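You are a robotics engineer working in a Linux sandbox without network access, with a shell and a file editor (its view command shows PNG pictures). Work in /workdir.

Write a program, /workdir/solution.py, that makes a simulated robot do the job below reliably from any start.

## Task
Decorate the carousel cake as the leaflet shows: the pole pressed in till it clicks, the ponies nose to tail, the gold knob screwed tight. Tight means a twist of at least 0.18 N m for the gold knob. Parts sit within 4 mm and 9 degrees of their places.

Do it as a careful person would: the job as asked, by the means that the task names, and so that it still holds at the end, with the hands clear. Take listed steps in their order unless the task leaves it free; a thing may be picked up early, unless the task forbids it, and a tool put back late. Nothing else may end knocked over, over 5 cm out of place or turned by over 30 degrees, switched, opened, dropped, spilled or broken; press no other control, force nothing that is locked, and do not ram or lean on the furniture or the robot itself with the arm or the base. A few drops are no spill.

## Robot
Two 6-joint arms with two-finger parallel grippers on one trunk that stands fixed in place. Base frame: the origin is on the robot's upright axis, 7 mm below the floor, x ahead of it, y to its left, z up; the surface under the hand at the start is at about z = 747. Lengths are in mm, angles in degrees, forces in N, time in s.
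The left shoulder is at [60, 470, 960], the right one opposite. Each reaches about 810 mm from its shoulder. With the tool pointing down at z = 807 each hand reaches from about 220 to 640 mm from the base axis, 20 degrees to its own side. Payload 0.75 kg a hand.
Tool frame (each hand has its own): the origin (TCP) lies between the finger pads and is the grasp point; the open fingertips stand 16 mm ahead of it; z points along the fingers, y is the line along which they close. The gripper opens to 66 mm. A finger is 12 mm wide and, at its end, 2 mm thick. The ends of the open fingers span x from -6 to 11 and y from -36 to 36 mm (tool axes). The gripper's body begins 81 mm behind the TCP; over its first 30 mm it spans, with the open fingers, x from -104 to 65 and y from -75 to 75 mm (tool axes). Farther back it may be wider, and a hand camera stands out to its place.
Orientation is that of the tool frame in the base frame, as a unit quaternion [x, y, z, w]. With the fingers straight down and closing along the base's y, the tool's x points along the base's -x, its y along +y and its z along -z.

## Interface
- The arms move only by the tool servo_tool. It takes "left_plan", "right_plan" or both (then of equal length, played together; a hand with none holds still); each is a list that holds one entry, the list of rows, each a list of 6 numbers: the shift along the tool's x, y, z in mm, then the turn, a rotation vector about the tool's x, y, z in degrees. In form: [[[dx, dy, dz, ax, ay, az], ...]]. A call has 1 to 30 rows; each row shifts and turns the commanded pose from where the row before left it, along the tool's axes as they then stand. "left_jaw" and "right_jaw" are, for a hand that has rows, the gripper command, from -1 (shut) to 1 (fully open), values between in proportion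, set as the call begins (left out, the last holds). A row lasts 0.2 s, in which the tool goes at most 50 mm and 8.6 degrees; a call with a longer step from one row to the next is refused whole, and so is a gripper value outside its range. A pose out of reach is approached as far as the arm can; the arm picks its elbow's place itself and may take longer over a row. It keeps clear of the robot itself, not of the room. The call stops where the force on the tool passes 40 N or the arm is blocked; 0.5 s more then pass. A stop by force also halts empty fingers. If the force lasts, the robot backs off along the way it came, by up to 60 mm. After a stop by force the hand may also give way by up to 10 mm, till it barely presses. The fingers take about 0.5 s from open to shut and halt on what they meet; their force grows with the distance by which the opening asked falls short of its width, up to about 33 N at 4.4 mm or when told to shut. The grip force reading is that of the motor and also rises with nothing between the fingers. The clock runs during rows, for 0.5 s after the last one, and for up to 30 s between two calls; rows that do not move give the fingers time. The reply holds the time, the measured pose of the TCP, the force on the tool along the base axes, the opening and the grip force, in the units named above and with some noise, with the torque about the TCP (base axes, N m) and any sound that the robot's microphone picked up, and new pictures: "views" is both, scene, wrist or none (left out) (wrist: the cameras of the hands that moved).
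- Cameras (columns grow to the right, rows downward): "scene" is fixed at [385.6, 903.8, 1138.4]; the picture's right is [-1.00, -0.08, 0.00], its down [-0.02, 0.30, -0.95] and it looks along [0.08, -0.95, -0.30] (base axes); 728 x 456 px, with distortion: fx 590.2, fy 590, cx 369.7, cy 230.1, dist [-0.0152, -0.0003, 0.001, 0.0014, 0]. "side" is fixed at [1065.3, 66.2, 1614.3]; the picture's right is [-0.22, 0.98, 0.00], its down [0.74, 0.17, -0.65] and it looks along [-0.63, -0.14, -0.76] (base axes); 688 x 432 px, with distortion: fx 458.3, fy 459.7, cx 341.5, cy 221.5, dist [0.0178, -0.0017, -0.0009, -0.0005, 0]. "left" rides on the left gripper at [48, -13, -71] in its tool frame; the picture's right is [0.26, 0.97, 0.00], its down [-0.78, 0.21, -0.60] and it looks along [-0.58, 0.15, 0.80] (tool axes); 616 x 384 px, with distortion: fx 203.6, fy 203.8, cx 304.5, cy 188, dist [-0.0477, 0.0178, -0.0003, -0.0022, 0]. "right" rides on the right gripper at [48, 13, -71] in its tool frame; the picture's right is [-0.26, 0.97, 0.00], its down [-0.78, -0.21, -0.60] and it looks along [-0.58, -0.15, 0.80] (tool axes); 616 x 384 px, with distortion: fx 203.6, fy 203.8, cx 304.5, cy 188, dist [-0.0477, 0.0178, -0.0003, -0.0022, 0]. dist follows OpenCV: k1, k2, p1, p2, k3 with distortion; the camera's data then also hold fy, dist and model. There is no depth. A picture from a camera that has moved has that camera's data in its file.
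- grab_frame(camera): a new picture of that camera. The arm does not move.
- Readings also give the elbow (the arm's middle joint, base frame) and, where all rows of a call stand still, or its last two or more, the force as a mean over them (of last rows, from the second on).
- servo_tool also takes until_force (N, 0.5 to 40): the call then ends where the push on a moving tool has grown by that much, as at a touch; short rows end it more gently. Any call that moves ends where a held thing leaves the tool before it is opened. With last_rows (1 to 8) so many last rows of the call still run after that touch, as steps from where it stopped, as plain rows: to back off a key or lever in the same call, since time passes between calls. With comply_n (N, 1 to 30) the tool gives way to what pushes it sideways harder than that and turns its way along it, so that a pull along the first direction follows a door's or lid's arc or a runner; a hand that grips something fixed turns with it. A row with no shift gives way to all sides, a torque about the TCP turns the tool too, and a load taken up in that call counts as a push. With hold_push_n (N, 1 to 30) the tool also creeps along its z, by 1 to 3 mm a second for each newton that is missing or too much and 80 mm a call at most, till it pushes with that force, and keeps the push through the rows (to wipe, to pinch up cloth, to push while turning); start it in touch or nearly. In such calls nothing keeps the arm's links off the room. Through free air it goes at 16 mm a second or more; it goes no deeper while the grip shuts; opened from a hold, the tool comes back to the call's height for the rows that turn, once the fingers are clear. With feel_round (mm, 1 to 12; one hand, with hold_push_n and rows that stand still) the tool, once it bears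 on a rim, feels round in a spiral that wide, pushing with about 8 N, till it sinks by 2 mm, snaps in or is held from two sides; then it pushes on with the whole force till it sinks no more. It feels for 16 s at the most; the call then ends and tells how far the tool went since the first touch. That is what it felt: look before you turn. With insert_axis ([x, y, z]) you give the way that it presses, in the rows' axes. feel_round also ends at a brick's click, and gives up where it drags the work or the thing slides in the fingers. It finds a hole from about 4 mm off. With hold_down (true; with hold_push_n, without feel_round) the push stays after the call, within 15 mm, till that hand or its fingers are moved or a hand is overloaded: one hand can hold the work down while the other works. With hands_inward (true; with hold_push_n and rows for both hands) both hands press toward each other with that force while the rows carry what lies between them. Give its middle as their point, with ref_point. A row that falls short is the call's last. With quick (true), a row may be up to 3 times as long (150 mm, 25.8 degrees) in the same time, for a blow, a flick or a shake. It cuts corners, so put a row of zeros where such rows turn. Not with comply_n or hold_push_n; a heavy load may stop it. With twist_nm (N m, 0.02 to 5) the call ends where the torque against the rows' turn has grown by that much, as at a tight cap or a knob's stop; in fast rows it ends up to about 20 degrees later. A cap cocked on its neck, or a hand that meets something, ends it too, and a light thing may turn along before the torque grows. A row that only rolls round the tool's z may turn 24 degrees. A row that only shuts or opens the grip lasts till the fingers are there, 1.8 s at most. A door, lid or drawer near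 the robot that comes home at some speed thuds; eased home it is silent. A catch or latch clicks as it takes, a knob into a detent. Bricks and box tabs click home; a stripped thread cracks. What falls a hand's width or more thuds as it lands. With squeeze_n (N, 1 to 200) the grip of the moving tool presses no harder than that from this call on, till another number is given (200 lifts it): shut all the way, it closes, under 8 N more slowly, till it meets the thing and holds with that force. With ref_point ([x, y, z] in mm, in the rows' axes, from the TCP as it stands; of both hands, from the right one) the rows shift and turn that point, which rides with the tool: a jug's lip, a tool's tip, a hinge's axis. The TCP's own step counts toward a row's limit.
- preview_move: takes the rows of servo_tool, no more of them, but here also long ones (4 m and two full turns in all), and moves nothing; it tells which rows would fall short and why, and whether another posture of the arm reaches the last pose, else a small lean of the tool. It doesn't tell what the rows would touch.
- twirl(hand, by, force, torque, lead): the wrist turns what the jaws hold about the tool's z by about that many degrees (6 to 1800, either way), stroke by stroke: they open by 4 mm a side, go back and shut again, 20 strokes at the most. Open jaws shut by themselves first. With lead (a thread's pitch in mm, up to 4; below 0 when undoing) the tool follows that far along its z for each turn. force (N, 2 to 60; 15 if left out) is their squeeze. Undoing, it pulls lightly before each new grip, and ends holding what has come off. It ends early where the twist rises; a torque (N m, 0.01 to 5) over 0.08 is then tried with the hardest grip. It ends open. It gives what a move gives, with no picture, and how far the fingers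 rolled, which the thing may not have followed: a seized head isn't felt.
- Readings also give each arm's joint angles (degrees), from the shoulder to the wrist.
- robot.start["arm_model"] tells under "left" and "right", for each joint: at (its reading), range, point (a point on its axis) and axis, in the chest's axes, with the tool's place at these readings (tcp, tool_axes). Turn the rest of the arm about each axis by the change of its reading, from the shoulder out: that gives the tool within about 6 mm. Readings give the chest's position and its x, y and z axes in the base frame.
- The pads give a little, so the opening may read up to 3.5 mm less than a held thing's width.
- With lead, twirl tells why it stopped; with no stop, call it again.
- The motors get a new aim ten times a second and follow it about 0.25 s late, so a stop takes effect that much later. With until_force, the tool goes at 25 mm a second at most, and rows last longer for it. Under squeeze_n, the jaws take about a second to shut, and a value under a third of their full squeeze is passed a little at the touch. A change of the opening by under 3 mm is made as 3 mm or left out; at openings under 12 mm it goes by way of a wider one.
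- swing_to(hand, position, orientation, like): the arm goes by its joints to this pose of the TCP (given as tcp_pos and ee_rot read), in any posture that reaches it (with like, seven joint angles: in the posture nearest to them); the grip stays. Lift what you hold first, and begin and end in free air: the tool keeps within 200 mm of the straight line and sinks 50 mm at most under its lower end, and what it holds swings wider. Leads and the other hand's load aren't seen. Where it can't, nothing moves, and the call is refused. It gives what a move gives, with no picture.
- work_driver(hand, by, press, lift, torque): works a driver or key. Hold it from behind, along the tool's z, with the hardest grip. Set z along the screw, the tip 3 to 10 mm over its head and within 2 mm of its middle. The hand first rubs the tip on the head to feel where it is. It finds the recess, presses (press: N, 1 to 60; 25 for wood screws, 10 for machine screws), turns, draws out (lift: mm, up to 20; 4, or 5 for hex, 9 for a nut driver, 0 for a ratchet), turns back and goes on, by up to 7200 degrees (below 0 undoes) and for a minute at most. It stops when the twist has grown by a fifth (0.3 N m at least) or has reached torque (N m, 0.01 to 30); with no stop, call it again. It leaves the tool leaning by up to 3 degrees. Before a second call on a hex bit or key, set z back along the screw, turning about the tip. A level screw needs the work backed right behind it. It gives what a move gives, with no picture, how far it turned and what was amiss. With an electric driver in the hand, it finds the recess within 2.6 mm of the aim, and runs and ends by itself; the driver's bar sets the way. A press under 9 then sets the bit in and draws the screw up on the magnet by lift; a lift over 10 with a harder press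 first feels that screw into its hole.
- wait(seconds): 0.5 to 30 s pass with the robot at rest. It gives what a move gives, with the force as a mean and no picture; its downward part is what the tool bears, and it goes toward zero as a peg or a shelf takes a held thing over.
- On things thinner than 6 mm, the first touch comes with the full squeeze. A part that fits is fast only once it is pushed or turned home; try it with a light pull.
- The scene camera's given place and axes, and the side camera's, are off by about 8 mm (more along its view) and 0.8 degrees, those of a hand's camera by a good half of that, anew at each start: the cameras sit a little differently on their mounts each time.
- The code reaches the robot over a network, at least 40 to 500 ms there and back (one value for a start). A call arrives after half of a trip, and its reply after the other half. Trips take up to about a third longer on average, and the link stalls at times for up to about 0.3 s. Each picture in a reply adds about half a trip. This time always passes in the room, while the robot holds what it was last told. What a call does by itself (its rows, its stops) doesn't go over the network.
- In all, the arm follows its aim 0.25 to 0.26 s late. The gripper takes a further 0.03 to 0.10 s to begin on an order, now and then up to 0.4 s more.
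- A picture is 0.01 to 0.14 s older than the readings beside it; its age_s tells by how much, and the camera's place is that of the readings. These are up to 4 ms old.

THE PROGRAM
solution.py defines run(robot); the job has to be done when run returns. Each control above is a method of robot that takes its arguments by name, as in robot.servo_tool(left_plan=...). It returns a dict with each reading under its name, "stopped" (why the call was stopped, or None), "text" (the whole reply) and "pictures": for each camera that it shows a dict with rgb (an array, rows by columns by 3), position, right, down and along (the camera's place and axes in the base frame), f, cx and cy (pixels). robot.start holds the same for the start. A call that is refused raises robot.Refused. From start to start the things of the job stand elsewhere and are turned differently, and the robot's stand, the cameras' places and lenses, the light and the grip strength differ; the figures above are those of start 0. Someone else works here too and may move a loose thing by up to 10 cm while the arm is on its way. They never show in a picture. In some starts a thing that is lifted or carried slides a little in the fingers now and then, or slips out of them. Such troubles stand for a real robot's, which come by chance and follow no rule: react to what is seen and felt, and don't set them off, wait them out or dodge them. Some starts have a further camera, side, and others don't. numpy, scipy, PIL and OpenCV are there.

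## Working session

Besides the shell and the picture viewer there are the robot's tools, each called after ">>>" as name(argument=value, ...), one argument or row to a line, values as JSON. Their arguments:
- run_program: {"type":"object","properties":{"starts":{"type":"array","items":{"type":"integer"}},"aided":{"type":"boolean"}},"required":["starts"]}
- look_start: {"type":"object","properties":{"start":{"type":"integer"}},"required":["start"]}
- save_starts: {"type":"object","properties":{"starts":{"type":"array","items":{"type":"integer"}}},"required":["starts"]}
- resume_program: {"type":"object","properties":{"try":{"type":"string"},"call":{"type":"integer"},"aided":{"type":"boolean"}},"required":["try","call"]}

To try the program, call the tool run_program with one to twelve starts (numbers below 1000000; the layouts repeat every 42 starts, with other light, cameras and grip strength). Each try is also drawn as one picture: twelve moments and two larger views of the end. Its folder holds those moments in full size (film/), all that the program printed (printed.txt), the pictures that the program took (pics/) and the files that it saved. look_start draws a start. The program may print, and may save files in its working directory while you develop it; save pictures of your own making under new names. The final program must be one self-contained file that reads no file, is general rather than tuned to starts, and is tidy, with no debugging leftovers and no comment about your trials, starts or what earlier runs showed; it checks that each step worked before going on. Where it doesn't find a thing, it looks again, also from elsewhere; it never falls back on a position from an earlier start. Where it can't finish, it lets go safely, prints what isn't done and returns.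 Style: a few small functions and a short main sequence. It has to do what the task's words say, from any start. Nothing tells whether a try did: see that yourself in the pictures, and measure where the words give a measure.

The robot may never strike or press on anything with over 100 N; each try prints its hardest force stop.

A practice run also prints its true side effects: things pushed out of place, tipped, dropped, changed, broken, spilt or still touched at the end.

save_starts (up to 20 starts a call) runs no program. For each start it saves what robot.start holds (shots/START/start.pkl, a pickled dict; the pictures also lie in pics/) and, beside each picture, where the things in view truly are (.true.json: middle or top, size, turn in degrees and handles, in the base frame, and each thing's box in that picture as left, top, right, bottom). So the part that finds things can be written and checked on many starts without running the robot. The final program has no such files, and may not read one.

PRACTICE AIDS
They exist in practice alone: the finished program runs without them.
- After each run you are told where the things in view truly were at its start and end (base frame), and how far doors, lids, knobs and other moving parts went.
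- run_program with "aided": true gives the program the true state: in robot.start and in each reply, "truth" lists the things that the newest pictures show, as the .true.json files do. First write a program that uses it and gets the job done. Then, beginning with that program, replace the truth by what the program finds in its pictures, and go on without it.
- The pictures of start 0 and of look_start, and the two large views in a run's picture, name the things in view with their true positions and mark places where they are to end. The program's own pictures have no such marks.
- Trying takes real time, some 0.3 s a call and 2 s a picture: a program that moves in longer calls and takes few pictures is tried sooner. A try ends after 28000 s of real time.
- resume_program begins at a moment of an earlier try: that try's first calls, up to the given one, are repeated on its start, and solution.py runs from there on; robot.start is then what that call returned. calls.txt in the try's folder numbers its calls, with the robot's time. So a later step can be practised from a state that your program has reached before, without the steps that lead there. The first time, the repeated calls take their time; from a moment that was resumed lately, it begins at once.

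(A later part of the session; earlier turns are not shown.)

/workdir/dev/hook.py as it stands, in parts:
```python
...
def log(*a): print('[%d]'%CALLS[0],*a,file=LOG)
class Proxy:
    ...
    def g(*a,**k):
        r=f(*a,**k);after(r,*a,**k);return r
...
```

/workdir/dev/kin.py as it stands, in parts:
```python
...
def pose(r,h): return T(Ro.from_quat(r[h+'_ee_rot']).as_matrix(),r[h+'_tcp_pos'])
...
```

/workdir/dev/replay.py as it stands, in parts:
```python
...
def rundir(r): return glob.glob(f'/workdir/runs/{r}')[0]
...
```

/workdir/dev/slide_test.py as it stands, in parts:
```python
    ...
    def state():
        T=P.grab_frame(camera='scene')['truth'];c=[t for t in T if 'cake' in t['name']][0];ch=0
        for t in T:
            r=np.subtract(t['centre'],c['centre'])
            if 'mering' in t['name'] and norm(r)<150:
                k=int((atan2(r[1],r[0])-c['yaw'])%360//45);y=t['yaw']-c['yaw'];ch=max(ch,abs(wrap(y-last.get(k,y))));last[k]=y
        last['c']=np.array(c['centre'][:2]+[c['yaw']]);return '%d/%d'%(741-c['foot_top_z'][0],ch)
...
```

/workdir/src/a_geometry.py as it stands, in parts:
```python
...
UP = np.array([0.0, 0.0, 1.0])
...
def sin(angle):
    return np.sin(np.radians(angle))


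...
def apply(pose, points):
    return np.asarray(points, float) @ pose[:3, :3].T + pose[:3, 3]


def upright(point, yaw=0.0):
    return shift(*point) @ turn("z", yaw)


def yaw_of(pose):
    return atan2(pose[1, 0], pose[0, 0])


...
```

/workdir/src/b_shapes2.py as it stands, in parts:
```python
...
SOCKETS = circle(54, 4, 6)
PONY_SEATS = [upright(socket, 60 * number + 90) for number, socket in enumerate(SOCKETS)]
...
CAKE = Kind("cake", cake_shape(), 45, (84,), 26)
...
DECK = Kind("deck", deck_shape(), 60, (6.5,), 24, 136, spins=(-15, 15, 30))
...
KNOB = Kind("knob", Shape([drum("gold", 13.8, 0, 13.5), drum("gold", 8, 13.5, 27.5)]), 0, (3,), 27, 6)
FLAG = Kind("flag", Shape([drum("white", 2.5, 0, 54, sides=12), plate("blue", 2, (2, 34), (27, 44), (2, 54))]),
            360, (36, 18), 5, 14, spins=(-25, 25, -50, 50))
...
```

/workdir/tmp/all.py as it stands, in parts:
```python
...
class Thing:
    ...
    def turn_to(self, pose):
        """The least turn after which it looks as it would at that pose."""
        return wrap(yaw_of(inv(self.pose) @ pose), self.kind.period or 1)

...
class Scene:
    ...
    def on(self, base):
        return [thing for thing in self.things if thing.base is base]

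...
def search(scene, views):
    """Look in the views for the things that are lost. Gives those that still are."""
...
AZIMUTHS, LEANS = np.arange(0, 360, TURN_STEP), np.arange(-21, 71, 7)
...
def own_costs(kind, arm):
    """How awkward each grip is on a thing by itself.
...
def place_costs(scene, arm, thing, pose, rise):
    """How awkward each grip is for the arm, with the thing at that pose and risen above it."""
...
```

>>> run_program(
  starts=[171,184,181,154,180,174,170],
)

```text
start 171: the program ran to its end; ended at 2164 s after 1204 calls; force stops 0; side effects: none; picture: runs/073_start171/film.png
truly, at the start (base frame, mm): carousel ring cake middle [458.0, 52.0, 777.0], turned -87.0 degrees; carousel deck middle [520.0, 306.0, 741.0], turned -73.0 degrees; carousel barrel middle [697.0, -395.0, 768.0], turned -84.0 degrees; white sugar pony middle [582.0, -147.0, 777.0], turned -94.0 degrees; pink sugar pony middle [521.0, -221.0, 777.0], turned -94.0 degrees; white sugar pony middle [571.0, -302.0, 777.0], turned -94.0 degrees; pink sugar pony middle [576.0, -224.0, 777.0], turned -94.0 degrees; white sugar pony middle [516.0, -299.0, 777.0], turned -94.0 degrees; pink sugar pony middle [526.0, -143.0, 777.0], turned -94.0 degrees; striped canopy middle [325.0, 296.0, 750.0], turned -86.0 degrees; blue flag middle [402.0, 449.0, 764.0], turned -68.0 degrees; pink meringue middle [443.0, -385.0, 747.0], turned 180.0 degrees; yellow meringue middle [441.0, -169.0, 747.0], turned -134.0 degrees; pink meringue middle [283.0, -387.0, 747.0], turned 44.0 degrees; yellow meringue middle [258.0, -30.0, 747.0], turned 52.0 degrees; pink meringue middle [414.0, -284.0, 747.0], turned 89.0 degrees
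truly, at the end (base frame, mm): carousel ring cake middle [427.0, 37.0, 777.0], turned -88.0 degrees; carousel deck middle [427.0, 37.0, 843.0], turned -26.0 degrees; carousel barrel middle [427.0, 37.0, 886.0], turned -85.0 degrees; white sugar pony middle [435.0, -19.0, 878.0], turned 1.0 degrees; pink sugar pony middle [418.0, 93.0, 878.0], turned -179.0 degrees; white sugar pony middle [383.0, 59.0, 878.0], turned -118.0 degrees; pink sugar pony middle [383.0, 2.0, 878.0], turned -60.0 degrees; white sugar pony middle [471.0, 73.0, 878.0], turned 124.0 degrees; pink sugar pony middle [475.0, 19.0, 878.0], turned 66.0 degrees; striped canopy middle [426.0, 37.0, 940.0], turned 134.0 degrees; blue flag middle [428.0, 23.0, 998.0], turned -86.0 degrees; pink meringue middle [376.0, 148.0, 759.0], turned 159.0 degrees; yellow meringue middle [470.0, 153.0, 759.0], turned -72.0 degrees; pink meringue middle [477.0, -75.0, 759.0], turned 38.0 degrees; yellow meringue middle [383.0, -78.0, 759.0], turned -42.0 degrees; pink meringue middle [539.0, 88.0, 759.0], turned 16.0 degrees
drops ['meringue']
Looking again: the held thing left the tool.
Looking again: the pink meringue is not where it should be.
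The cake is decorated.

start 184: the program ran to its end; ended at 2036 s after 1128 calls; force stops 0; side effects: none; picture: runs/073_start184/film.png
truly, at the start (base frame, mm): carousel ring cake middle [414.0, 40.0, 791.0], turned -88.0 degrees; carousel deck middle [498.0, 305.0, 754.0], turned -98.0 degrees; carousel barrel middle [370.0, -416.0, 782.0], turned -12.0 degrees; white sugar pony middle [497.0, -160.0, 791.0], turned -85.0 degrees; pink sugar pony middle [448.0, -242.0, 791.0], turned -85.0 degrees; white sugar pony middle [510.0, -316.0, 791.0], turned -85.0 degrees; pink sugar pony middle [503.0, -238.0, 791.0], turned -85.0 degrees; white sugar pony middle [454.0, -320.0, 791.0], turned -85.0 degrees; pink sugar pony middle [441.0, -165.0, 791.0], turned -85.0 degrees; striped canopy middle [294.0, 295.0, 764.0], turned -68.0 degrees; blue flag middle [516.0, 467.0, 777.0], turned -64.0 degrees; pink meringue middle [310.0, -187.0, 760.0], turned -13.0 degrees; yellow meringue middle [288.0, -238.0, 760.0], turned 35.0 degrees; pink meringue middle [492.0, -412.0, 760.0], turned 0.0 degrees; yellow meringue middle [634.0, -270.0, 760.0], turned 90.0 degrees; pink meringue middle [369.0, -210.0, 760.0], turned 30.0 degrees
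truly, at the end (base frame, mm): carousel ring cake middle [382.0, 24.0, 791.0], turned -88.0 degrees; carousel deck middle [383.0, 23.0, 856.0], turned 22.0 degrees; carousel barrel middle [382.0, 23.0, 900.0], turned 84.0 degrees; white sugar pony middle [380.0, -29.0, 892.0], turned -9.0 degrees; pink sugar pony middle [390.0, 82.0, 892.0], turned 169.0 degrees; white sugar pony middle [335.0, 54.0, 892.0], turned -125.0 degrees; pink sugar pony middle [333.0, -2.0, 892.0], turned -67.0 degrees; white sugar pony middle [433.0, 49.0, 892.0], turned 111.0 degrees; pink sugar pony middle [430.0, -8.0, 892.0], turned 49.0 degrees; striped canopy middle [382.0, 23.0, 954.0], turned -7.0 degrees; blue flag middle [382.0, 9.0, 1011.0], turned -90.0 degrees; pink meringue middle [270.0, -26.0, 772.0], turned -154.0 degrees; yellow meringue middle [339.0, -91.0, 772.0], turned -63.0 degrees; pink meringue middle [432.0, -88.0, 772.0], turned 18.0 degrees; yellow meringue middle [267.0, 67.0, 772.0], turned 55.0 degrees; pink meringue middle [495.0, 73.0, 772.0], turned -126.0 degrees
drops []
Looking again: the pink meringue is not where it should be.
The cake is decorated.

start 181: the program ran to its end; ended at 1790 s after 1022 calls; force stops 0; side effects: none; picture: runs/073_start181/film.png
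truly, at the start (base frame, mm): carousel ring cake middle [437.0, -162.0, 782.0], turned 179.0 degrees; carousel deck middle [533.0, 91.0, 746.0], turned -100.0 degrees; carousel barrel middle [242.0, -639.0, 773.0], turned -21.0 degrees; white sugar pony middle [499.0, -385.0, 782.0], turned -95.0 degrees; pink sugar pony middle [437.0, -458.0, 782.0], turned -95.0 degrees; white sugar pony middle [487.0, -541.0, 782.0], turned -95.0 degrees; pink sugar pony middle [493.0, -463.0, 782.0], turned -95.0 degrees; white sugar pony middle [431.0, -536.0, 782.0], turned -95.0 degrees; pink sugar pony middle [444.0, -380.0, 782.0], turned -95.0 degrees; striped canopy middle [296.0, 87.0, 756.0], turned -89.0 degrees; blue flag middle [647.0, 204.0, 769.0], turned -92.0 degrees; pink meringue middle [266.0, -47.0, 752.0], turned 99.0 degrees; yellow meringue middle [271.0, -434.0, 752.0], turned 130.0 degrees; pink meringue middle [340.0, -562.0, 752.0], turned 17.0 degrees; yellow meringue middle [352.0, -433.0, 752.0], turned -128.0 degrees; pink meringue middle [366.0, -492.0, 752.0], turned -146.0 degrees
truly, at the end (base frame, mm): carousel ring cake middle [414.0, -135.0, 782.0], turned 179.0 degrees; carousel deck middle [414.0, -136.0, 848.0], turned -97.0 degrees; carousel barrel middle [414.0, -135.0, 892.0], turned 157.0 degrees; white sugar pony middle [413.0, -188.0, 883.0], turned -10.0 degrees; pink sugar pony middle [415.0, -84.0, 883.0], turned 173.0 degrees; white sugar pony middle [366.0, -106.0, 883.0], turned -126.0 degrees; pink sugar pony middle [364.0, -163.0, 883.0], turned -65.0 degrees; white sugar pony middle [468.0, -112.0, 883.0], turned 107.0 degrees; pink sugar pony middle [462.0, -165.0, 883.0], turned 49.0 degrees; striped canopy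 middle [413.0, -135.0, 945.0], turned 167.0 degrees; blue flag middle [415.0, -150.0, 1003.0], turned -89.0 degrees; pink meringue middle [300.0, -180.0, 764.0], turned -28.0 degrees; yellow meringue middle [365.0, -248.0, 764.0], turned -53.0 degrees; pink meringue middle [369.0, -21.0, 764.0], turned 83.0 degrees; yellow meringue middle [525.0, -185.0, 764.0], turned 128.0 degrees; pink meringue middle [528.0, -90.0, 764.0], turned -83.0 degrees
drops []
Looking again: the pink meringue is not where it should be.
The cake is decorated.

start 154: the program ran to its end; ended at 2459 s after 1183 calls; force stops 0; side effects: none; picture: runs/073_start154/film.png
truly, at the start (base frame, mm): carousel ring cake middle [525.0, -13.0, 790.0], turned -92.0 degrees; carousel deck middle [603.0, 235.0, 754.0], turned -80.0 degrees; carousel barrel middle [485.0, -489.0, 781.0], turned -6.0 degrees; white sugar pony middle [616.0, -223.0, 790.0], turned -86.0 degrees; pink sugar pony middle [566.0, -305.0, 790.0], turned -86.0 degrees; white sugar pony middle [627.0, -378.0, 790.0], turned -86.0 degrees; pink sugar pony middle [622.0, -301.0, 790.0], turned -86.0 degrees; white sugar pony middle [571.0, -382.0, 790.0], turned -86.0 degrees; pink sugar pony middle [560.0, -227.0, 790.0], turned -86.0 degrees; striped canopy middle [414.0, 248.0, 763.0], turned -86.0 degrees; blue flag middle [583.0, 369.0, 777.0], turned -86.0 degrees; pink meringue middle [697.0, -152.0, 760.0], turned 28.0 degrees; yellow meringue middle [542.0, -468.0, 760.0], turned -161.0 degrees; pink meringue middle [368.0, -230.0, 760.0], turned 71.0 degrees; yellow meringue middle [342.0, -166.0, 760.0], turned 12.0 degrees; pink meringue middle [433.0, -237.0, 760.0], turned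 -118.0 degrees
truly, at the end (base frame, mm): carousel ring cake middle [487.0, -9.0, 790.0], turned -91.0 degrees; carousel deck middle [487.0, -9.0, 856.0], turned -155.0 degrees; carousel barrel middle [487.0, -9.0, 899.0], turned -103.0 degrees; white sugar pony middle [487.0, -61.0, 891.0], turned -5.0 degrees; pink sugar pony middle [487.0, 43.0, 891.0], turned 177.0 degrees; white sugar pony middle [438.0, 24.0, 891.0], turned -128.0 degrees; pink sugar pony middle [438.0, -37.0, 891.0], turned -66.0 degrees; white sugar pony middle [532.0, 17.0, 891.0], turned 114.0 degrees; pink sugar pony middle [536.0, -37.0, 891.0], turned 55.0 degrees; striped canopy middle [487.0, -9.0, 953.0], turned 126.0 degrees; blue flag middle [548.0, 232.0, 748.0], turned -163.0 degrees; pink meringue middle [533.0, -123.0, 772.0], turned 102.0 degrees; yellow meringue middle [375.0, 39.0, 772.0], turned -33.0 degrees; pink meringue middle [374.0, -55.0, 772.0], turned -77.0 degrees; yellow meringue middle [439.0, -122.0, 772.0], turned -84.0 degrees; pink meringue middle [602.0, 37.0, 772.0], turned -55.0 degrees
drops ['flag']
Looking again: the held thing left the tool.
Stopped: no hand can bring the flag to its place. Not done: set flag, fill rings

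start 180: the program ran to its end; ended at 2287 s after 1290 calls; force stops 0; side effects: none; picture: runs/073_start180/film.png
truly, at the start (base frame, mm): carousel ring cake middle [487.0, 26.0, 777.0], turned -92.0 degrees; carousel deck middle [544.0, 300.0, 740.0], turned -90.0 degrees; carousel barrel middle [378.0, -286.0, 768.0], turned 63.0 degrees; white sugar pony middle [560.0, -172.0, 777.0], turned -91.0 degrees; pink sugar pony middle [502.0, -248.0, 777.0], turned -91.0 degrees; white sugar pony middle [556.0, -327.0, 777.0], turned -91.0 degrees; pink sugar pony middle [558.0, -250.0, 777.0], turned -91.0 degrees; white sugar pony middle [500.0, -326.0, 777.0], turned -91.0 degrees; pink sugar pony middle [504.0, -170.0, 777.0], turned -91.0 degrees; striped canopy middle [345.0, 307.0, 750.0], turned -88.0 degrees; blue flag middle [558.0, 444.0, 764.0], turned -83.0 degrees; pink meringue middle [337.0, -348.0, 746.0], turned -42.0 degrees; yellow meringue middle [492.0, -468.0, 746.0], turned 80.0 degrees; pink meringue middle [352.0, -148.0, 746.0], turned -83.0 degrees; yellow meringue middle [405.0, -147.0, 746.0], turned 92.0 degrees; pink meringue middle [275.0, -434.0, 746.0], turned -81.0 degrees
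truly, at the end (base frame, mm): carousel ring cake middle [444.0, 31.0, 777.0], turned -93.0 degrees; carousel deck middle [444.0, 31.0, 843.0], turned 149.0 degrees; carousel barrel middle [444.0, 31.0, 886.0], turned 176.0 degrees; white sugar pony middle [448.0, -21.0, 878.0], turned -2.0 degrees; pink sugar pony middle [444.0, 90.0, 878.0], turned 180.0 degrees; white sugar pony middle [401.0, 56.0, 878.0], turned -118.0 degrees; pink sugar pony middle [397.0, -1.0, 878.0], turned -59.0 degrees; white sugar pony middle [491.0, 62.0, 878.0], turned 117.0 degrees; pink sugar pony middle [495.0, 6.0, 878.0], turned 56.0 degrees; striped canopy middle [444.0, 31.0, 940.0], turned 140.0 degrees; blue flag middle [555.0, 400.0, 736.0], turned -82.0 degrees; pink meringue middle [485.0, -85.0, 758.0], turned -73.0 degrees; yellow meringue middle [334.0, 83.0, 758.0], turned -5.0 degrees; pink meringue middle [328.0, -11.0, 758.0], turned 132.0 degrees; yellow meringue middle [555.0, -21.0, 758.0], turned -150.0 degrees; pink meringue middle [402.0, 147.0, 758.0], turned 171.0 degrees
drops ['flag']
Looking again: the yellow meringue is not where it should be.
Looking again: the held thing left the tool.
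Stopped: the flag is nowhere to be seen. Not done: set flag, fill rings

start 174: the program ran to its end; ended at 2362 s after 1133 calls; force stops 0; side effects: none; picture: runs/073_start174/film.png
truly, at the start (base frame, mm): carousel ring cake middle [492.0, -25.0, 787.0], turned -90.0 degrees; carousel deck middle [644.0, 229.0, 751.0], turned -85.0 degrees; carousel barrel middle [643.0, -501.0, 778.0], turned 147.0 degrees; white sugar pony middle [580.0, -254.0, 787.0], turned -93.0 degrees; pink sugar pony middle [520.0, -329.0, 787.0], turned -93.0 degrees; white sugar pony middle [572.0, -410.0, 787.0], turned -93.0 degrees; pink sugar pony middle [576.0, -332.0, 787.0], turned -93.0 degrees; white sugar pony middle [517.0, -407.0, 787.0], turned -93.0 degrees; pink sugar pony middle [524.0, -251.0, 787.0], turned -93.0 degrees; striped canopy middle [365.0, 235.0, 761.0], turned -85.0 degrees; blue flag middle [533.0, 377.0, 774.0], turned -74.0 degrees; pink meringue middle [459.0, -467.0, 757.0], turned -60.0 degrees; yellow meringue middle [363.0, -285.0, 757.0], turned -7.0 degrees; pink meringue middle [365.0, -367.0, 757.0], turned 174.0 degrees; yellow meringue middle [310.0, -213.0, 757.0], turned 48.0 degrees; pink meringue middle [451.0, -412.0, 757.0], turned 126.0 degrees
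truly, at the end (base frame, mm): carousel ring cake middle [458.0, -4.0, 787.0], turned -89.0 degrees; carousel deck middle [459.0, -4.0, 853.0], turned -97.0 degrees; carousel barrel middle [459.0, -4.0, 897.0], turned 120.0 degrees; white sugar pony middle [458.0, -57.0, 888.0], turned -4.0 degrees; pink sugar pony middle [461.0, 52.0, 888.0], turned 171.0 degrees; white sugar pony middle [419.0, 24.0, 888.0], turned -125.0 degrees; pink sugar pony middle [409.0, -31.0, 888.0], turned -68.0 degrees; white sugar pony middle [504.0, 21.0, 888.0], turned 113.0 degrees; pink sugar pony middle [507.0, -34.0, 888.0], turned 55.0 degrees; striped canopy middle [458.0, -4.0, 950.0], turned -53.0 degrees; blue flag middle [459.0, -19.0, 1008.0], turned -90.0 degrees; pink meringue middle [409.0, 107.0, 769.0], turned -179.0 degrees; yellow meringue middle [503.0, 110.0, 769.0], turned 122.0 degrees; pink meringue middle [572.0, 44.0, 769.0], turned -127.0 degrees; yellow meringue middle [412.0, -118.0, 769.0], turned -51.0 degrees; pink meringue middle [506.0, -117.0, 769.0], turned -17.0 degrees
drops []
The cake is decorated.

start 170: the program ran to its end; ended at 1794 s after 978 calls; force stops 0; side effects: none; picture: runs/073_start170/film.png
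truly, at the start (base frame, mm): carousel ring cake middle [473.0, -195.0, 792.0], turned -96.0 degrees; carousel deck middle [583.0, 57.0, 755.0], turned -83.0 degrees; carousel barrel middle [594.0, -609.0, 783.0], turned -31.0 degrees; white sugar pony middle [520.0, -404.0, 792.0], turned -92.0 degrees; pink sugar pony middle [461.0, -480.0, 792.0], turned -92.0 degrees; white sugar pony middle [514.0, -560.0, 792.0], turned -92.0 degrees; pink sugar pony middle [517.0, -482.0, 792.0], turned -92.0 degrees; white sugar pony middle [459.0, -558.0, 792.0], turned -92.0 degrees; pink sugar pony middle [464.0, -402.0, 792.0], turned -92.0 degrees; striped canopy middle [380.0, 114.0, 765.0], turned -81.0 degrees; blue flag middle [579.0, 192.0, 778.0], turned -113.0 degrees; pink meringue middle [294.0, -380.0, 761.0], turned -116.0 degrees; yellow meringue middle [288.0, -90.0, 761.0], turned 157.0 degrees; pink meringue middle [436.0, -684.0, 761.0], turned -103.0 degrees; yellow meringue middle [346.0, -402.0, 761.0], turned 100.0 degrees; pink meringue middle [490.0, -687.0, 761.0], turned 95.0 degrees
truly, at the end (base frame, mm): carousel ring cake middle [456.0, -160.0, 792.0], turned -97.0 degrees; carousel deck middle [456.0, -161.0, 857.0], turned -154.0 degrees; carousel barrel middle [456.0, -161.0, 901.0], turned -15.0 degrees; white sugar pony middle [457.0, -213.0, 892.0], turned -3.0 degrees; pink sugar pony middle [463.0, -105.0, 893.0], turned 176.0 degrees; white sugar pony middle [406.0, -133.0, 892.0], turned -125.0 degrees; pink sugar pony middle [412.0, -188.0, 892.0], turned -63.0 degrees; white sugar pony middle [500.0, -138.0, 892.0], turned 118.0 degrees; pink sugar pony middle [502.0, -186.0, 892.0], turned 56.0 degrees; striped canopy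 middle [456.0, -160.0, 955.0], turned -144.0 degrees; blue flag middle [455.0, -175.0, 1012.0], turned -99.0 degrees; pink meringue middle [338.0, -194.0, 773.0], turned 105.0 degrees; yellow meringue middle [396.0, -268.0, 773.0], turned 60.0 degrees; pink meringue middle [489.0, -279.0, 773.0], turned -106.0 degrees; yellow meringue middle [563.0, -221.0, 773.0], turned -12.0 degrees; pink meringue middle [422.0, -43.0, 773.0], turned 7.0 degrees
drops []
Looking again: the yellow meringue is not where it should be.
The cake is decorated.
```

```bash
cd /workdir && python - <<'EOF'
import glob,re
for f in sorted(glob.glob('runs/0[3-7]*/log.txt')):
    L=open(f).read().split('\n');plan='';out=[];drop=-9
    for i,l in enumerate(L):
        if ' PLAN ' in l: plan=re.search(r'PLAN (\D+)',l).group(1).strip()
        if 'DROP' in l: drop=i
        if 'TROUBLE' in l and i-drop>3 and re.search('held thing|left the f|slid',l): out.append(l[:l.index(']')+1]+plan)
    if out: print(f[5:-8],*out)
EOF
for r in 171 184 181 180 170; do n=$(grep -m1 "TROUBLE the .* meringue is not where" runs/073_start$r/log.txt | sed 's/\].*//; s/\[//'); echo == $r $n; ./lg 073_start$r $((n-5)) $((n+50)) 'locate .* [0-9][0-9] seen|glide|settle' | grep -v "DONE\|moved" | cut -c1-120 | head -8; done
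```

```text
038_start21 [975]
049_start85 [514]barrel
050_start107 [957]canopy
056_start108 [158]
057_start108 [339]yellow meringue [658]yellow meringue [992]yellow meringue
057_start84 [320]yellow meringue
059_start108 [484]deck
== 171 231
[228] locate cake 1 seen 0.9 d [2.7 0.5 0.2] dtilt 0.0 at [347.3 -0.3 731.0] tilt 0.0 yaw 2.2
[228] CAKE at [347.3 -0.3 731.0]
[228] PLAN pink meringue 2 cost 219.1 right lean 28 h 12 from [413. -282. 732.] to cake [459. 51. 743.] turn -50
[228] PLAN pink meringue 7 cost 12.9 right lean 42 h 13 from [413. -282. 732.] to robot's plinth [566. -4. 732.] turn 11
[231] locate pink meringue 1 seen 0.0 FAILED d [0.6 0.8 -0.0] dtilt 0.0 at [414.1 -281.2 732.1] tilt 0.0 yaw 0.0
[231] TROUBLE the pink meringue is not where it should be
[275] TROUBLE the pink meringue is not where it should be
[275] FOUND pink meringue [0.9 0.9] [412.5 -189.7 732.2] tilt 0.0 yaw -0.0
== 184 176
[171] locate pink meringue 1 seen 0.9 d [0.0 0.3 0.0] dtilt 0.0 at [218.0 -99.6 746.7] tilt 0.0 yaw -142.5
[171] PLAN pink meringue 2 cost 14.9 left lean 14 h 12 from [218. -100. 747.] to cake [455. 63. 758.] turn 17
[171] PLAN pink meringue 6 cost 14.9 left lean 14 h 12 from [218. -100. 747.] to cake [455. 63. 758.] turn 17
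[176] locate pink meringue 1 seen 0.0 FAILED d [2.1 0.8 -0.1] dtilt 0.0 at [220.2 -98.7 746.5] tilt 0.0 yaw -142.5
[176] TROUBLE the pink meringue is not where it should be
[219] TROUBLE the pink meringue is not where it should be
[219] FOUND pink meringue [0.9 0.9] [232.8 -148.7 746.8] tilt 0.0 yaw 0.0
[219] PLAN pink meringue 2 cost 7.9 left lean 28 h 12 from [233. -149. 747.] to cake [455. 64. 759.] turn -12
== 181 218
[215] locate cake 1 seen 0.7 d [-0.1 0.1 0.6] dtilt 0.0 at [390.8 -169.6 735.1] tilt 0.0 yaw -0.9
[215] locate yellow meringue 1 seen 0.7 d [-0.8 -0.9 0.2] dtilt 0.1 at [438.7 -58.3 746.7] tilt 0.1 yaw 14.1
[215] PLAN pink meringue 2 cost 4.4 right lean 21 h 12 from [558. -371. 735.] to cake [436. -283. 747.] turn 22
[218] locate pink meringue 1 seen 0.0 FAILED d [0.0 -0.0 -0.] dtilt 0.0 at [558.4 -371.2 734.7] tilt 0.0 yaw 0.0
[218] TROUBLE the pink meringue is not where it should be
[262] TROUBLE the pink meringue is not where it should be
[262] FOUND pink meringue [0.9 0.9] [591.6 -424.4 735.1] tilt 0.0 yaw 0.0
[262] PLAN pink meringue 2 cost 4.4 right lean 21 h 12 from [592. -424. 735.] to cake [435. -284. 747.] turn 67
== 180 215
[212] locate cake 1 seen 0.6 d [-0.6 0.3 -0.3] dtilt 0.0 at [347.2 17.7 730.8] tilt 0.0 yaw -2.3
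[212] locate pink meringue 1 seen 0.8 d [-0.8 0.8 0.0] dtilt 0.6 at [461.2 60.8 743.2] tilt 0.6 yaw -152.3
[212] PLAN yellow meringue 2 cost 6.6 right lean 42 h 13 from [406. -147. 732.] to cake [458. -34. 743.] turn -2
[215] locate yellow meringue 1 seen 0.0 FAILED d [-4.7 -5.4 -1.4] dtilt 0.0 at [401.4 -152.6 730.1] tilt 0.0 yaw 0.0
[215] TROUBLE the yellow meringue is not where it should be
[259] TROUBLE the yellow meringue is not where it should be
[259] FOUND yellow meringue [0.9 0.9] [375.5 -190.8 731.5] tilt 0.0 yaw 0.0
[259] PLAN yellow meringue 2 cost 6.4 right lean 49 h 13 from [376. -191. 732.] to cake [458. -33. 743.] turn 118
== 170 302
[300] locate cake 1 seen 0.6 d [-0.0 -0.5 -0.3] dtilt 0.0 at [458.8 -163.6 745.4] tilt 0.0 yaw -6.2
[300] locate pink meringue 1 seen 0.8 d [-0.4 0.1 0.] dtilt 1.0 at [423.9 -46.0 757.7] tilt 1.0 yaw -88.7
[300] PLAN yellow meringue 2 cost 4.4 right lean 28 h 12 from [670. -462. 746.] to cake [351. -105. 757.] turn -6
[302] locate yellow meringue 1 seen 0.0 FAILED d [0.1 0.2 0.0] dtilt 0.0 at [670.6 -462.1 746.2] tilt 0.0 yaw 0.0
[302] TROUBLE the yellow meringue is not where it should be
[346] TROUBLE the yellow meringue is not where it should be
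[346] FOUND yellow meringue [0.9 0.9] [659.5 -412.4 746.5] tilt 0.0 yaw 0.0
[346] PLAN yellow meringue 2 cost 4.3 right lean 28 h 12 from [660. -412. 747.] to cake [352. -105. 758.] turn -51
```

```bash
cd /workdir && ./lg 073_start154 1130 1200 'locate .* [0-9][0-9] seen' | grep -v "FOUND flag \[0.0" | tail -5; ./lg 073_start180 1150 1300 'locate .* [0-9][0-9] seen' | grep FOUND | cut -c1-50 | tr '\n' ' '; ./lg 073_start181 600 1100 'XX' | grep "canopy turned\|PLAN.*pony 1\|stroke" | cut -c1-60 | tail -8; cat > tmp/t.py <<'EOF'
from dev.replay import *
for r,n in (('073_start154',1300),('063_start132',957)):
    S=state(rundir(r),n);f=S[FLAG];print(f.place,f.pose[:3,2],f.pose[:3,0])
    goal=upright(S[KNOB].place,yaw_of(S[CAKE].pose))@upright(13.5*UP,-90)
    for a in S.arms:
        o=own_costs(FLAG,a);c=place_costs(S,a,f,f.pose,25);g=place_costs(S,a,f,goal,20)
        t=(o+c)[1];l,z=np.unravel_index(t.argmin(),t.shape);print(a.name,'pick',t.min(),LEANS[l],AZIMUTHS[z],'own',o[1,l,z],'by lean',t.min(1)[-5:],'goal by lean',g[1].min(1)[-5:])
EOF
python tmp/t.py
```

```text
[1182] FOUND flag [0.9 0.4] [565.8 208.9 747.6] tilt 90.0 yaw -163.0
[1182] PLAN flag 2 cost 66.8 left lean 70 h 24 from [566. 209. 748.] to knob [486. -10. 985.] turn -177
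[1182] PLAN flag 2 cost 66.8 left lean 70 h 24 from [566. 209. 748.] to knob [486. -10. 985.] turn -177
[1182] TROUBLE no hand can bring the flag to its place
[1183] END 3254s cpu 354 mem 216
[1205] FOUND flag [0.0 0.0] none [1205] FOUND flag [0.0 0.] none [1205] FOUND flag [0.0 0.0] none [1205] FOUND flag [0.5 0.4] none [1247] FOUND flag [0.0 0.0] none [1247] FOUND flag [0.0 0.0] none [1247] FOUND flag [0.0 0.0] none [1247] FOUND flag [0.5 0.5] none [1289] FOUND flag [0.0 0.0] none [1289] FOUND flag [0.0 0.0] none [1289] FOUND flag [0.0 0.0] none [1289] FOUND flag [0.5 0.5] none [889] canopy turned -0.1 .,.,.,.,.,.
[891] canopy turned -0.0 .,.,.,.,.,.
[893] canopy turned 1.5 .,.,.,.,.,.
[895] canopy turned 12.7 .,.,.,.,.,.
[897] stroke wind True
[928] canopy turned 0.3 .,.,.,.,.,.
[930] canopy turned 27.0 .,.,.,.,.,.
[932] stroke twist True
[565.84 208.92 747.65] [-0.29  0.96  0.  ] [-0.96 -0.29 -0.05]
left pick 58.16656525117113 70 270.0 own 1.5873311148749456 by lean [436.59 307.47 177.71  64.9   58.17] goal by lean [0.85 0.87 1.04 1.19 1.44]
right pick inf -21 0.0 own 2.788224039077759 by lean [inf inf inf inf inf] goal by lean [0.94 1.01 1.04 1.18 1.43]
[444.33 365.08 748.65] [-0.14  0.99 -0.02] [-0.99 -0.14 -0.04]
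left pick 62.66154276985548 70 270.0 own 1.5873311148749456 by lean [310.32 102.96  80.31  69.9   62.66] goal by lean [0.85 0.85 1.01 1.18 1.42]
right pick inf -21 0.0 own 2.788224039077759 by lean [inf inf inf inf inf] goal by lean [0.88 0.97 1.06 1.21 1.42]
```

```bash
cd /workdir && python - <<'EOF'
from dev.ed import sub
sub('src/b_shapes2*','360, (36, 18), 5, 14, spins','360, (36,), 5, 14, spins')
sub('src/g_*','''        costs[0] += 30 * abs(sin(AZIMUTHS))''','''        costs += 30 * abs(sin(AZIMUTHS))''')
EOF
cat > tmp/t.py <<'EOF'
from dev.replay import *
for r in sys.argv[1:]:
    run=rundir(r);ns=sorted(int(f.split('_')[-1][:-4]) for f in glob.glob(run+'/state_*.pkl'));L_=open(run+'/log.txt').read()
    looks=[n for n in ns if '[%d]   deck yaw'%n in L_];out=[]
    for n in looks:
        S=state(run,n);d=S[DECK];E={}
        for p in S.on(d):
            k=norm(apply(d.pose,SOCKETS)-p.place,axis=1).argmin();E[k]='%.0f'%-p.turn_to(d.pose@PONY_SEATS[k])
        out.append('%d: deck %.0f '%(n,yaw_of(d.pose))+','.join(E.get(k,'.') for k in range(6)))
    print(r[-3:],*out,sep=' | ')
EOF
python tmp/t.py 073_start181 073_start171 073_start184 073_start174 073_start170; grep -h "canopy turned" runs/073_start{181,171,184,174,170,154,180}/log.txt | awk '$4>15{printf "%s ",$4}'; echo; for r in 181 171 184 174 170 154 180; do grep -c "stroke twist" runs/073_start$r/log.txt; done | tr '\n' ' '
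```

```text
181 | 727: deck 62 -3,4,1,1,-2,-1 | 1021: deck 23 -7,1,0,1,-4,-5
171 | 878: deck 5 2,0,-2,-2,-3,-3 | 1203: deck 34 1,-2,0,-7,-6,-2
184 | 808: deck -0 -2,-1,-2,2,1,-1 | 1127: deck 22 -1,-3,1,1,-2,-3
174 | 784: deck -59 2,1,-1,-1,1,-2 | 1132: deck -156 -1,0,0,-1,-4,4
170 | 697: deck 115 1,-1,-0,1,1,2 | 977: deck 26 -4,2,-3,1,1,0
27.0 26.2 31.2 24.0 23.5 27.6 18.4 
1 1 1 1 1 1 1 
```

View /workdir/runs/073_start181/film.png

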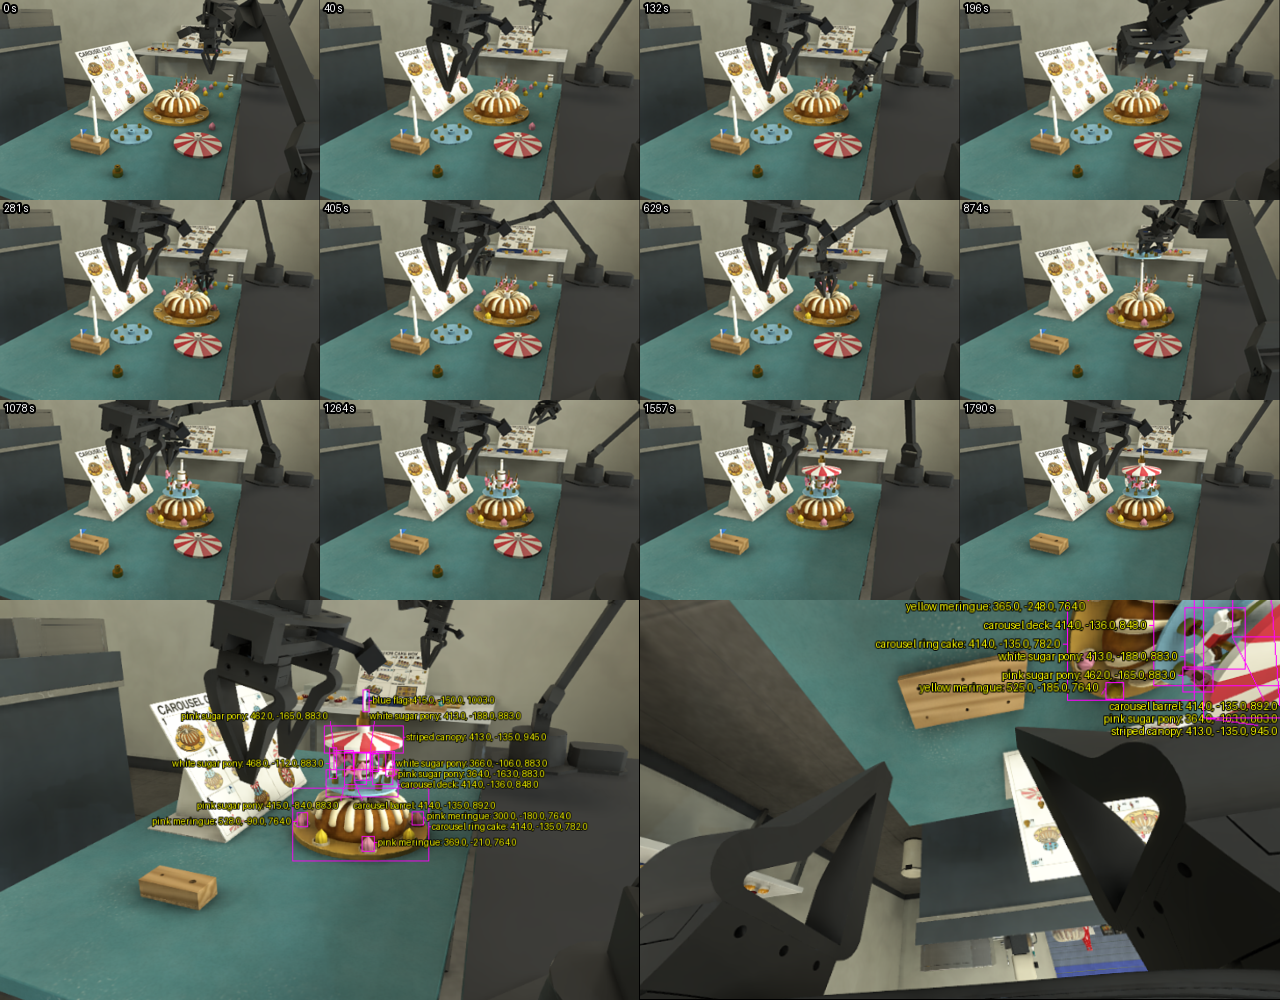

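```bash
cd /workdir && python - <<'EOF'
import glob,re,numpy as np
for f in sorted(glob.glob('runs/073*/log.txt')+glob.glob('runs/063*/log.txt')+glob.glob('runs/059*/log.txt')):
    s=open(f).read()
    if 'stroke twist' not in s: continue
    s=s[s.rindex('DONE knob'):s.rindex('stroke twist')]
    R=np.array([[float(x) for x in m] for m in re.findall(r'swivel (\S+) of (\S+) T (\S+) (\S+)',s)])
    print(f[5:-8],'n',len(R),'free T med %.2f (%.2f..%.2f)'%(np.median(R[:-2,2]),R[:-2,2].min(),R[:-2,2].max()),'lag %.1f'%np.median(R[:-2,0]-R[:-2,1]),'| last wind',R[-2,:3],'twist',R[-1],re.findall(r'canopy turned (\S+)',s)[-1])
EOF
ls tw | head
```

```text
059_start103 n 30 free T med 0.13 (0.07..0.17) lag 0.0 | last wind [-24.   -24.     0.16] twist [-45.  -45.    0.1  25.5] 26.6
059_start105 n 30 free T med 0.16 (0.08..0.20) lag 0.0 | last wind [-24.   -24.     0.26] twist [-44.   -45.     0.24  25.1 ] 24.0
059_start106 n 30 free T med 0.13 (0.07..0.18) lag 0.0 | last wind [-24.   -24.     0.18] twist [-44.   -45.     0.14  25.3 ] 24.0
059_start108 n 30 free T med 0.15 (0.06..0.21) lag 0.0 | last wind [-23.   -24.     0.21] twist [-45.   -45.     0.18  25.6 ] 22.5
059_start111 n 30 free T med 0.17 (0.09..0.22) lag 0.0 | last wind [-23.   -24.     0.19] twist [-45.   -45.     0.21  25.4 ] 22.0
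059_start112 n 30 free T med 0.12 (0.01..0.22) lag 0.0 | last wind [-24.   -24.     0.21] twist [-45.   -45.     0.22  25.3 ] 24.2
059_start86 n 29 free T med 0.14 (0.09..0.19) lag 0.0 | last wind [-24.   -24.     0.17] twist [-44.   -45.     0.31  25.4 ] 25.7
063_start127 n 32 free T med 0.17 (0.11..0.22) lag 0.0 | last wind [-24.   -24.     0.24] twist [-45.   -45.     0.18  25.5 ] 28.4
063_start130 n 30 free T med 0.15 (0.09..0.21) lag 0.0 | last wind [-24.   -24.     0.16] twist [-44.   -45.     0.25  25.4 ] 25.0
063_start131 n 30 free T med 0.12 (0.09..0.15) lag 0.0 | last wind [-44.   -45.     0.19] twist [-25.  -45.   -0.2  25. ] 12.7
063_start132 n 31 free T med 0.15 (0.08..0.19) lag 0.0 | last wind [-24.   -24.     0.19] twist [-44.   -45.     0.17  25.5 ] 26.8
073_start154 n 30 free T med 0.11 (0.05..0.20) lag 0.0 | last wind [-23.   -24.     0.19] twist [-45.   -45.     0.21  25.4 ] 27.6
073_start170 n 29 free T med 0.13 (0.09..0.17) lag 0.0 | last wind [-24.   -24.     0.13] twist [-44.   -45.     0.17  25.5 ] 23.5
073_start171 n 31 free T med 0.14 (0.08..0.19) lag 0.0 | last wind [-23.  -24.    0.2] twist [-45.   -45.     0.19  25.4 ] 26.2
073_start174 n 30 free T med 0.14 (0.07..0.24) lag 0.0 | last wind [-24.   -24.     0.13] twist [-45.   -45.     0.19  25.6 ] 24.0
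073_start180 n 33 free T med 0.16 (0.11..0.24) lag 0.0 | last wind [-24.   -24.     0.25] twist [-45.   -45.     0.15  25.4 ] 18.4
073_start181 n 30 free T med 0.13 (0.09..0.18) lag 0.0 | last wind [-24.   -24.     0.24] twist [-44.   -45.     0.22  25.5 ] 27.0
073_start184 n 36 free T med 0.14 (0.07..0.19) lag 0.0 | last wind [-24.   -24.     0.14] twist [-44.   -45.     0.18  25.3 ] 31.2
tw
```

```bash
cd /workdir && cat build.sh && ./build.sh && wc -l solution.py && python -c "import ast;ast.parse(open('solution.py').read())" && grep -n -i -E "open\(|pickle|hook|drop\.py|truth|imwrite|np\.save" solution.py
```

```text
#!/bin/bash
# build.sh [extra files]: solution.py = src/*.py + extras
cd /workdir; cat $(LC_ALL=C ls src/*.py) "$@" > solution.py; python -m py_compile solution.py && wc -l solution.py
1728 solution.py
1728 solution.py
```

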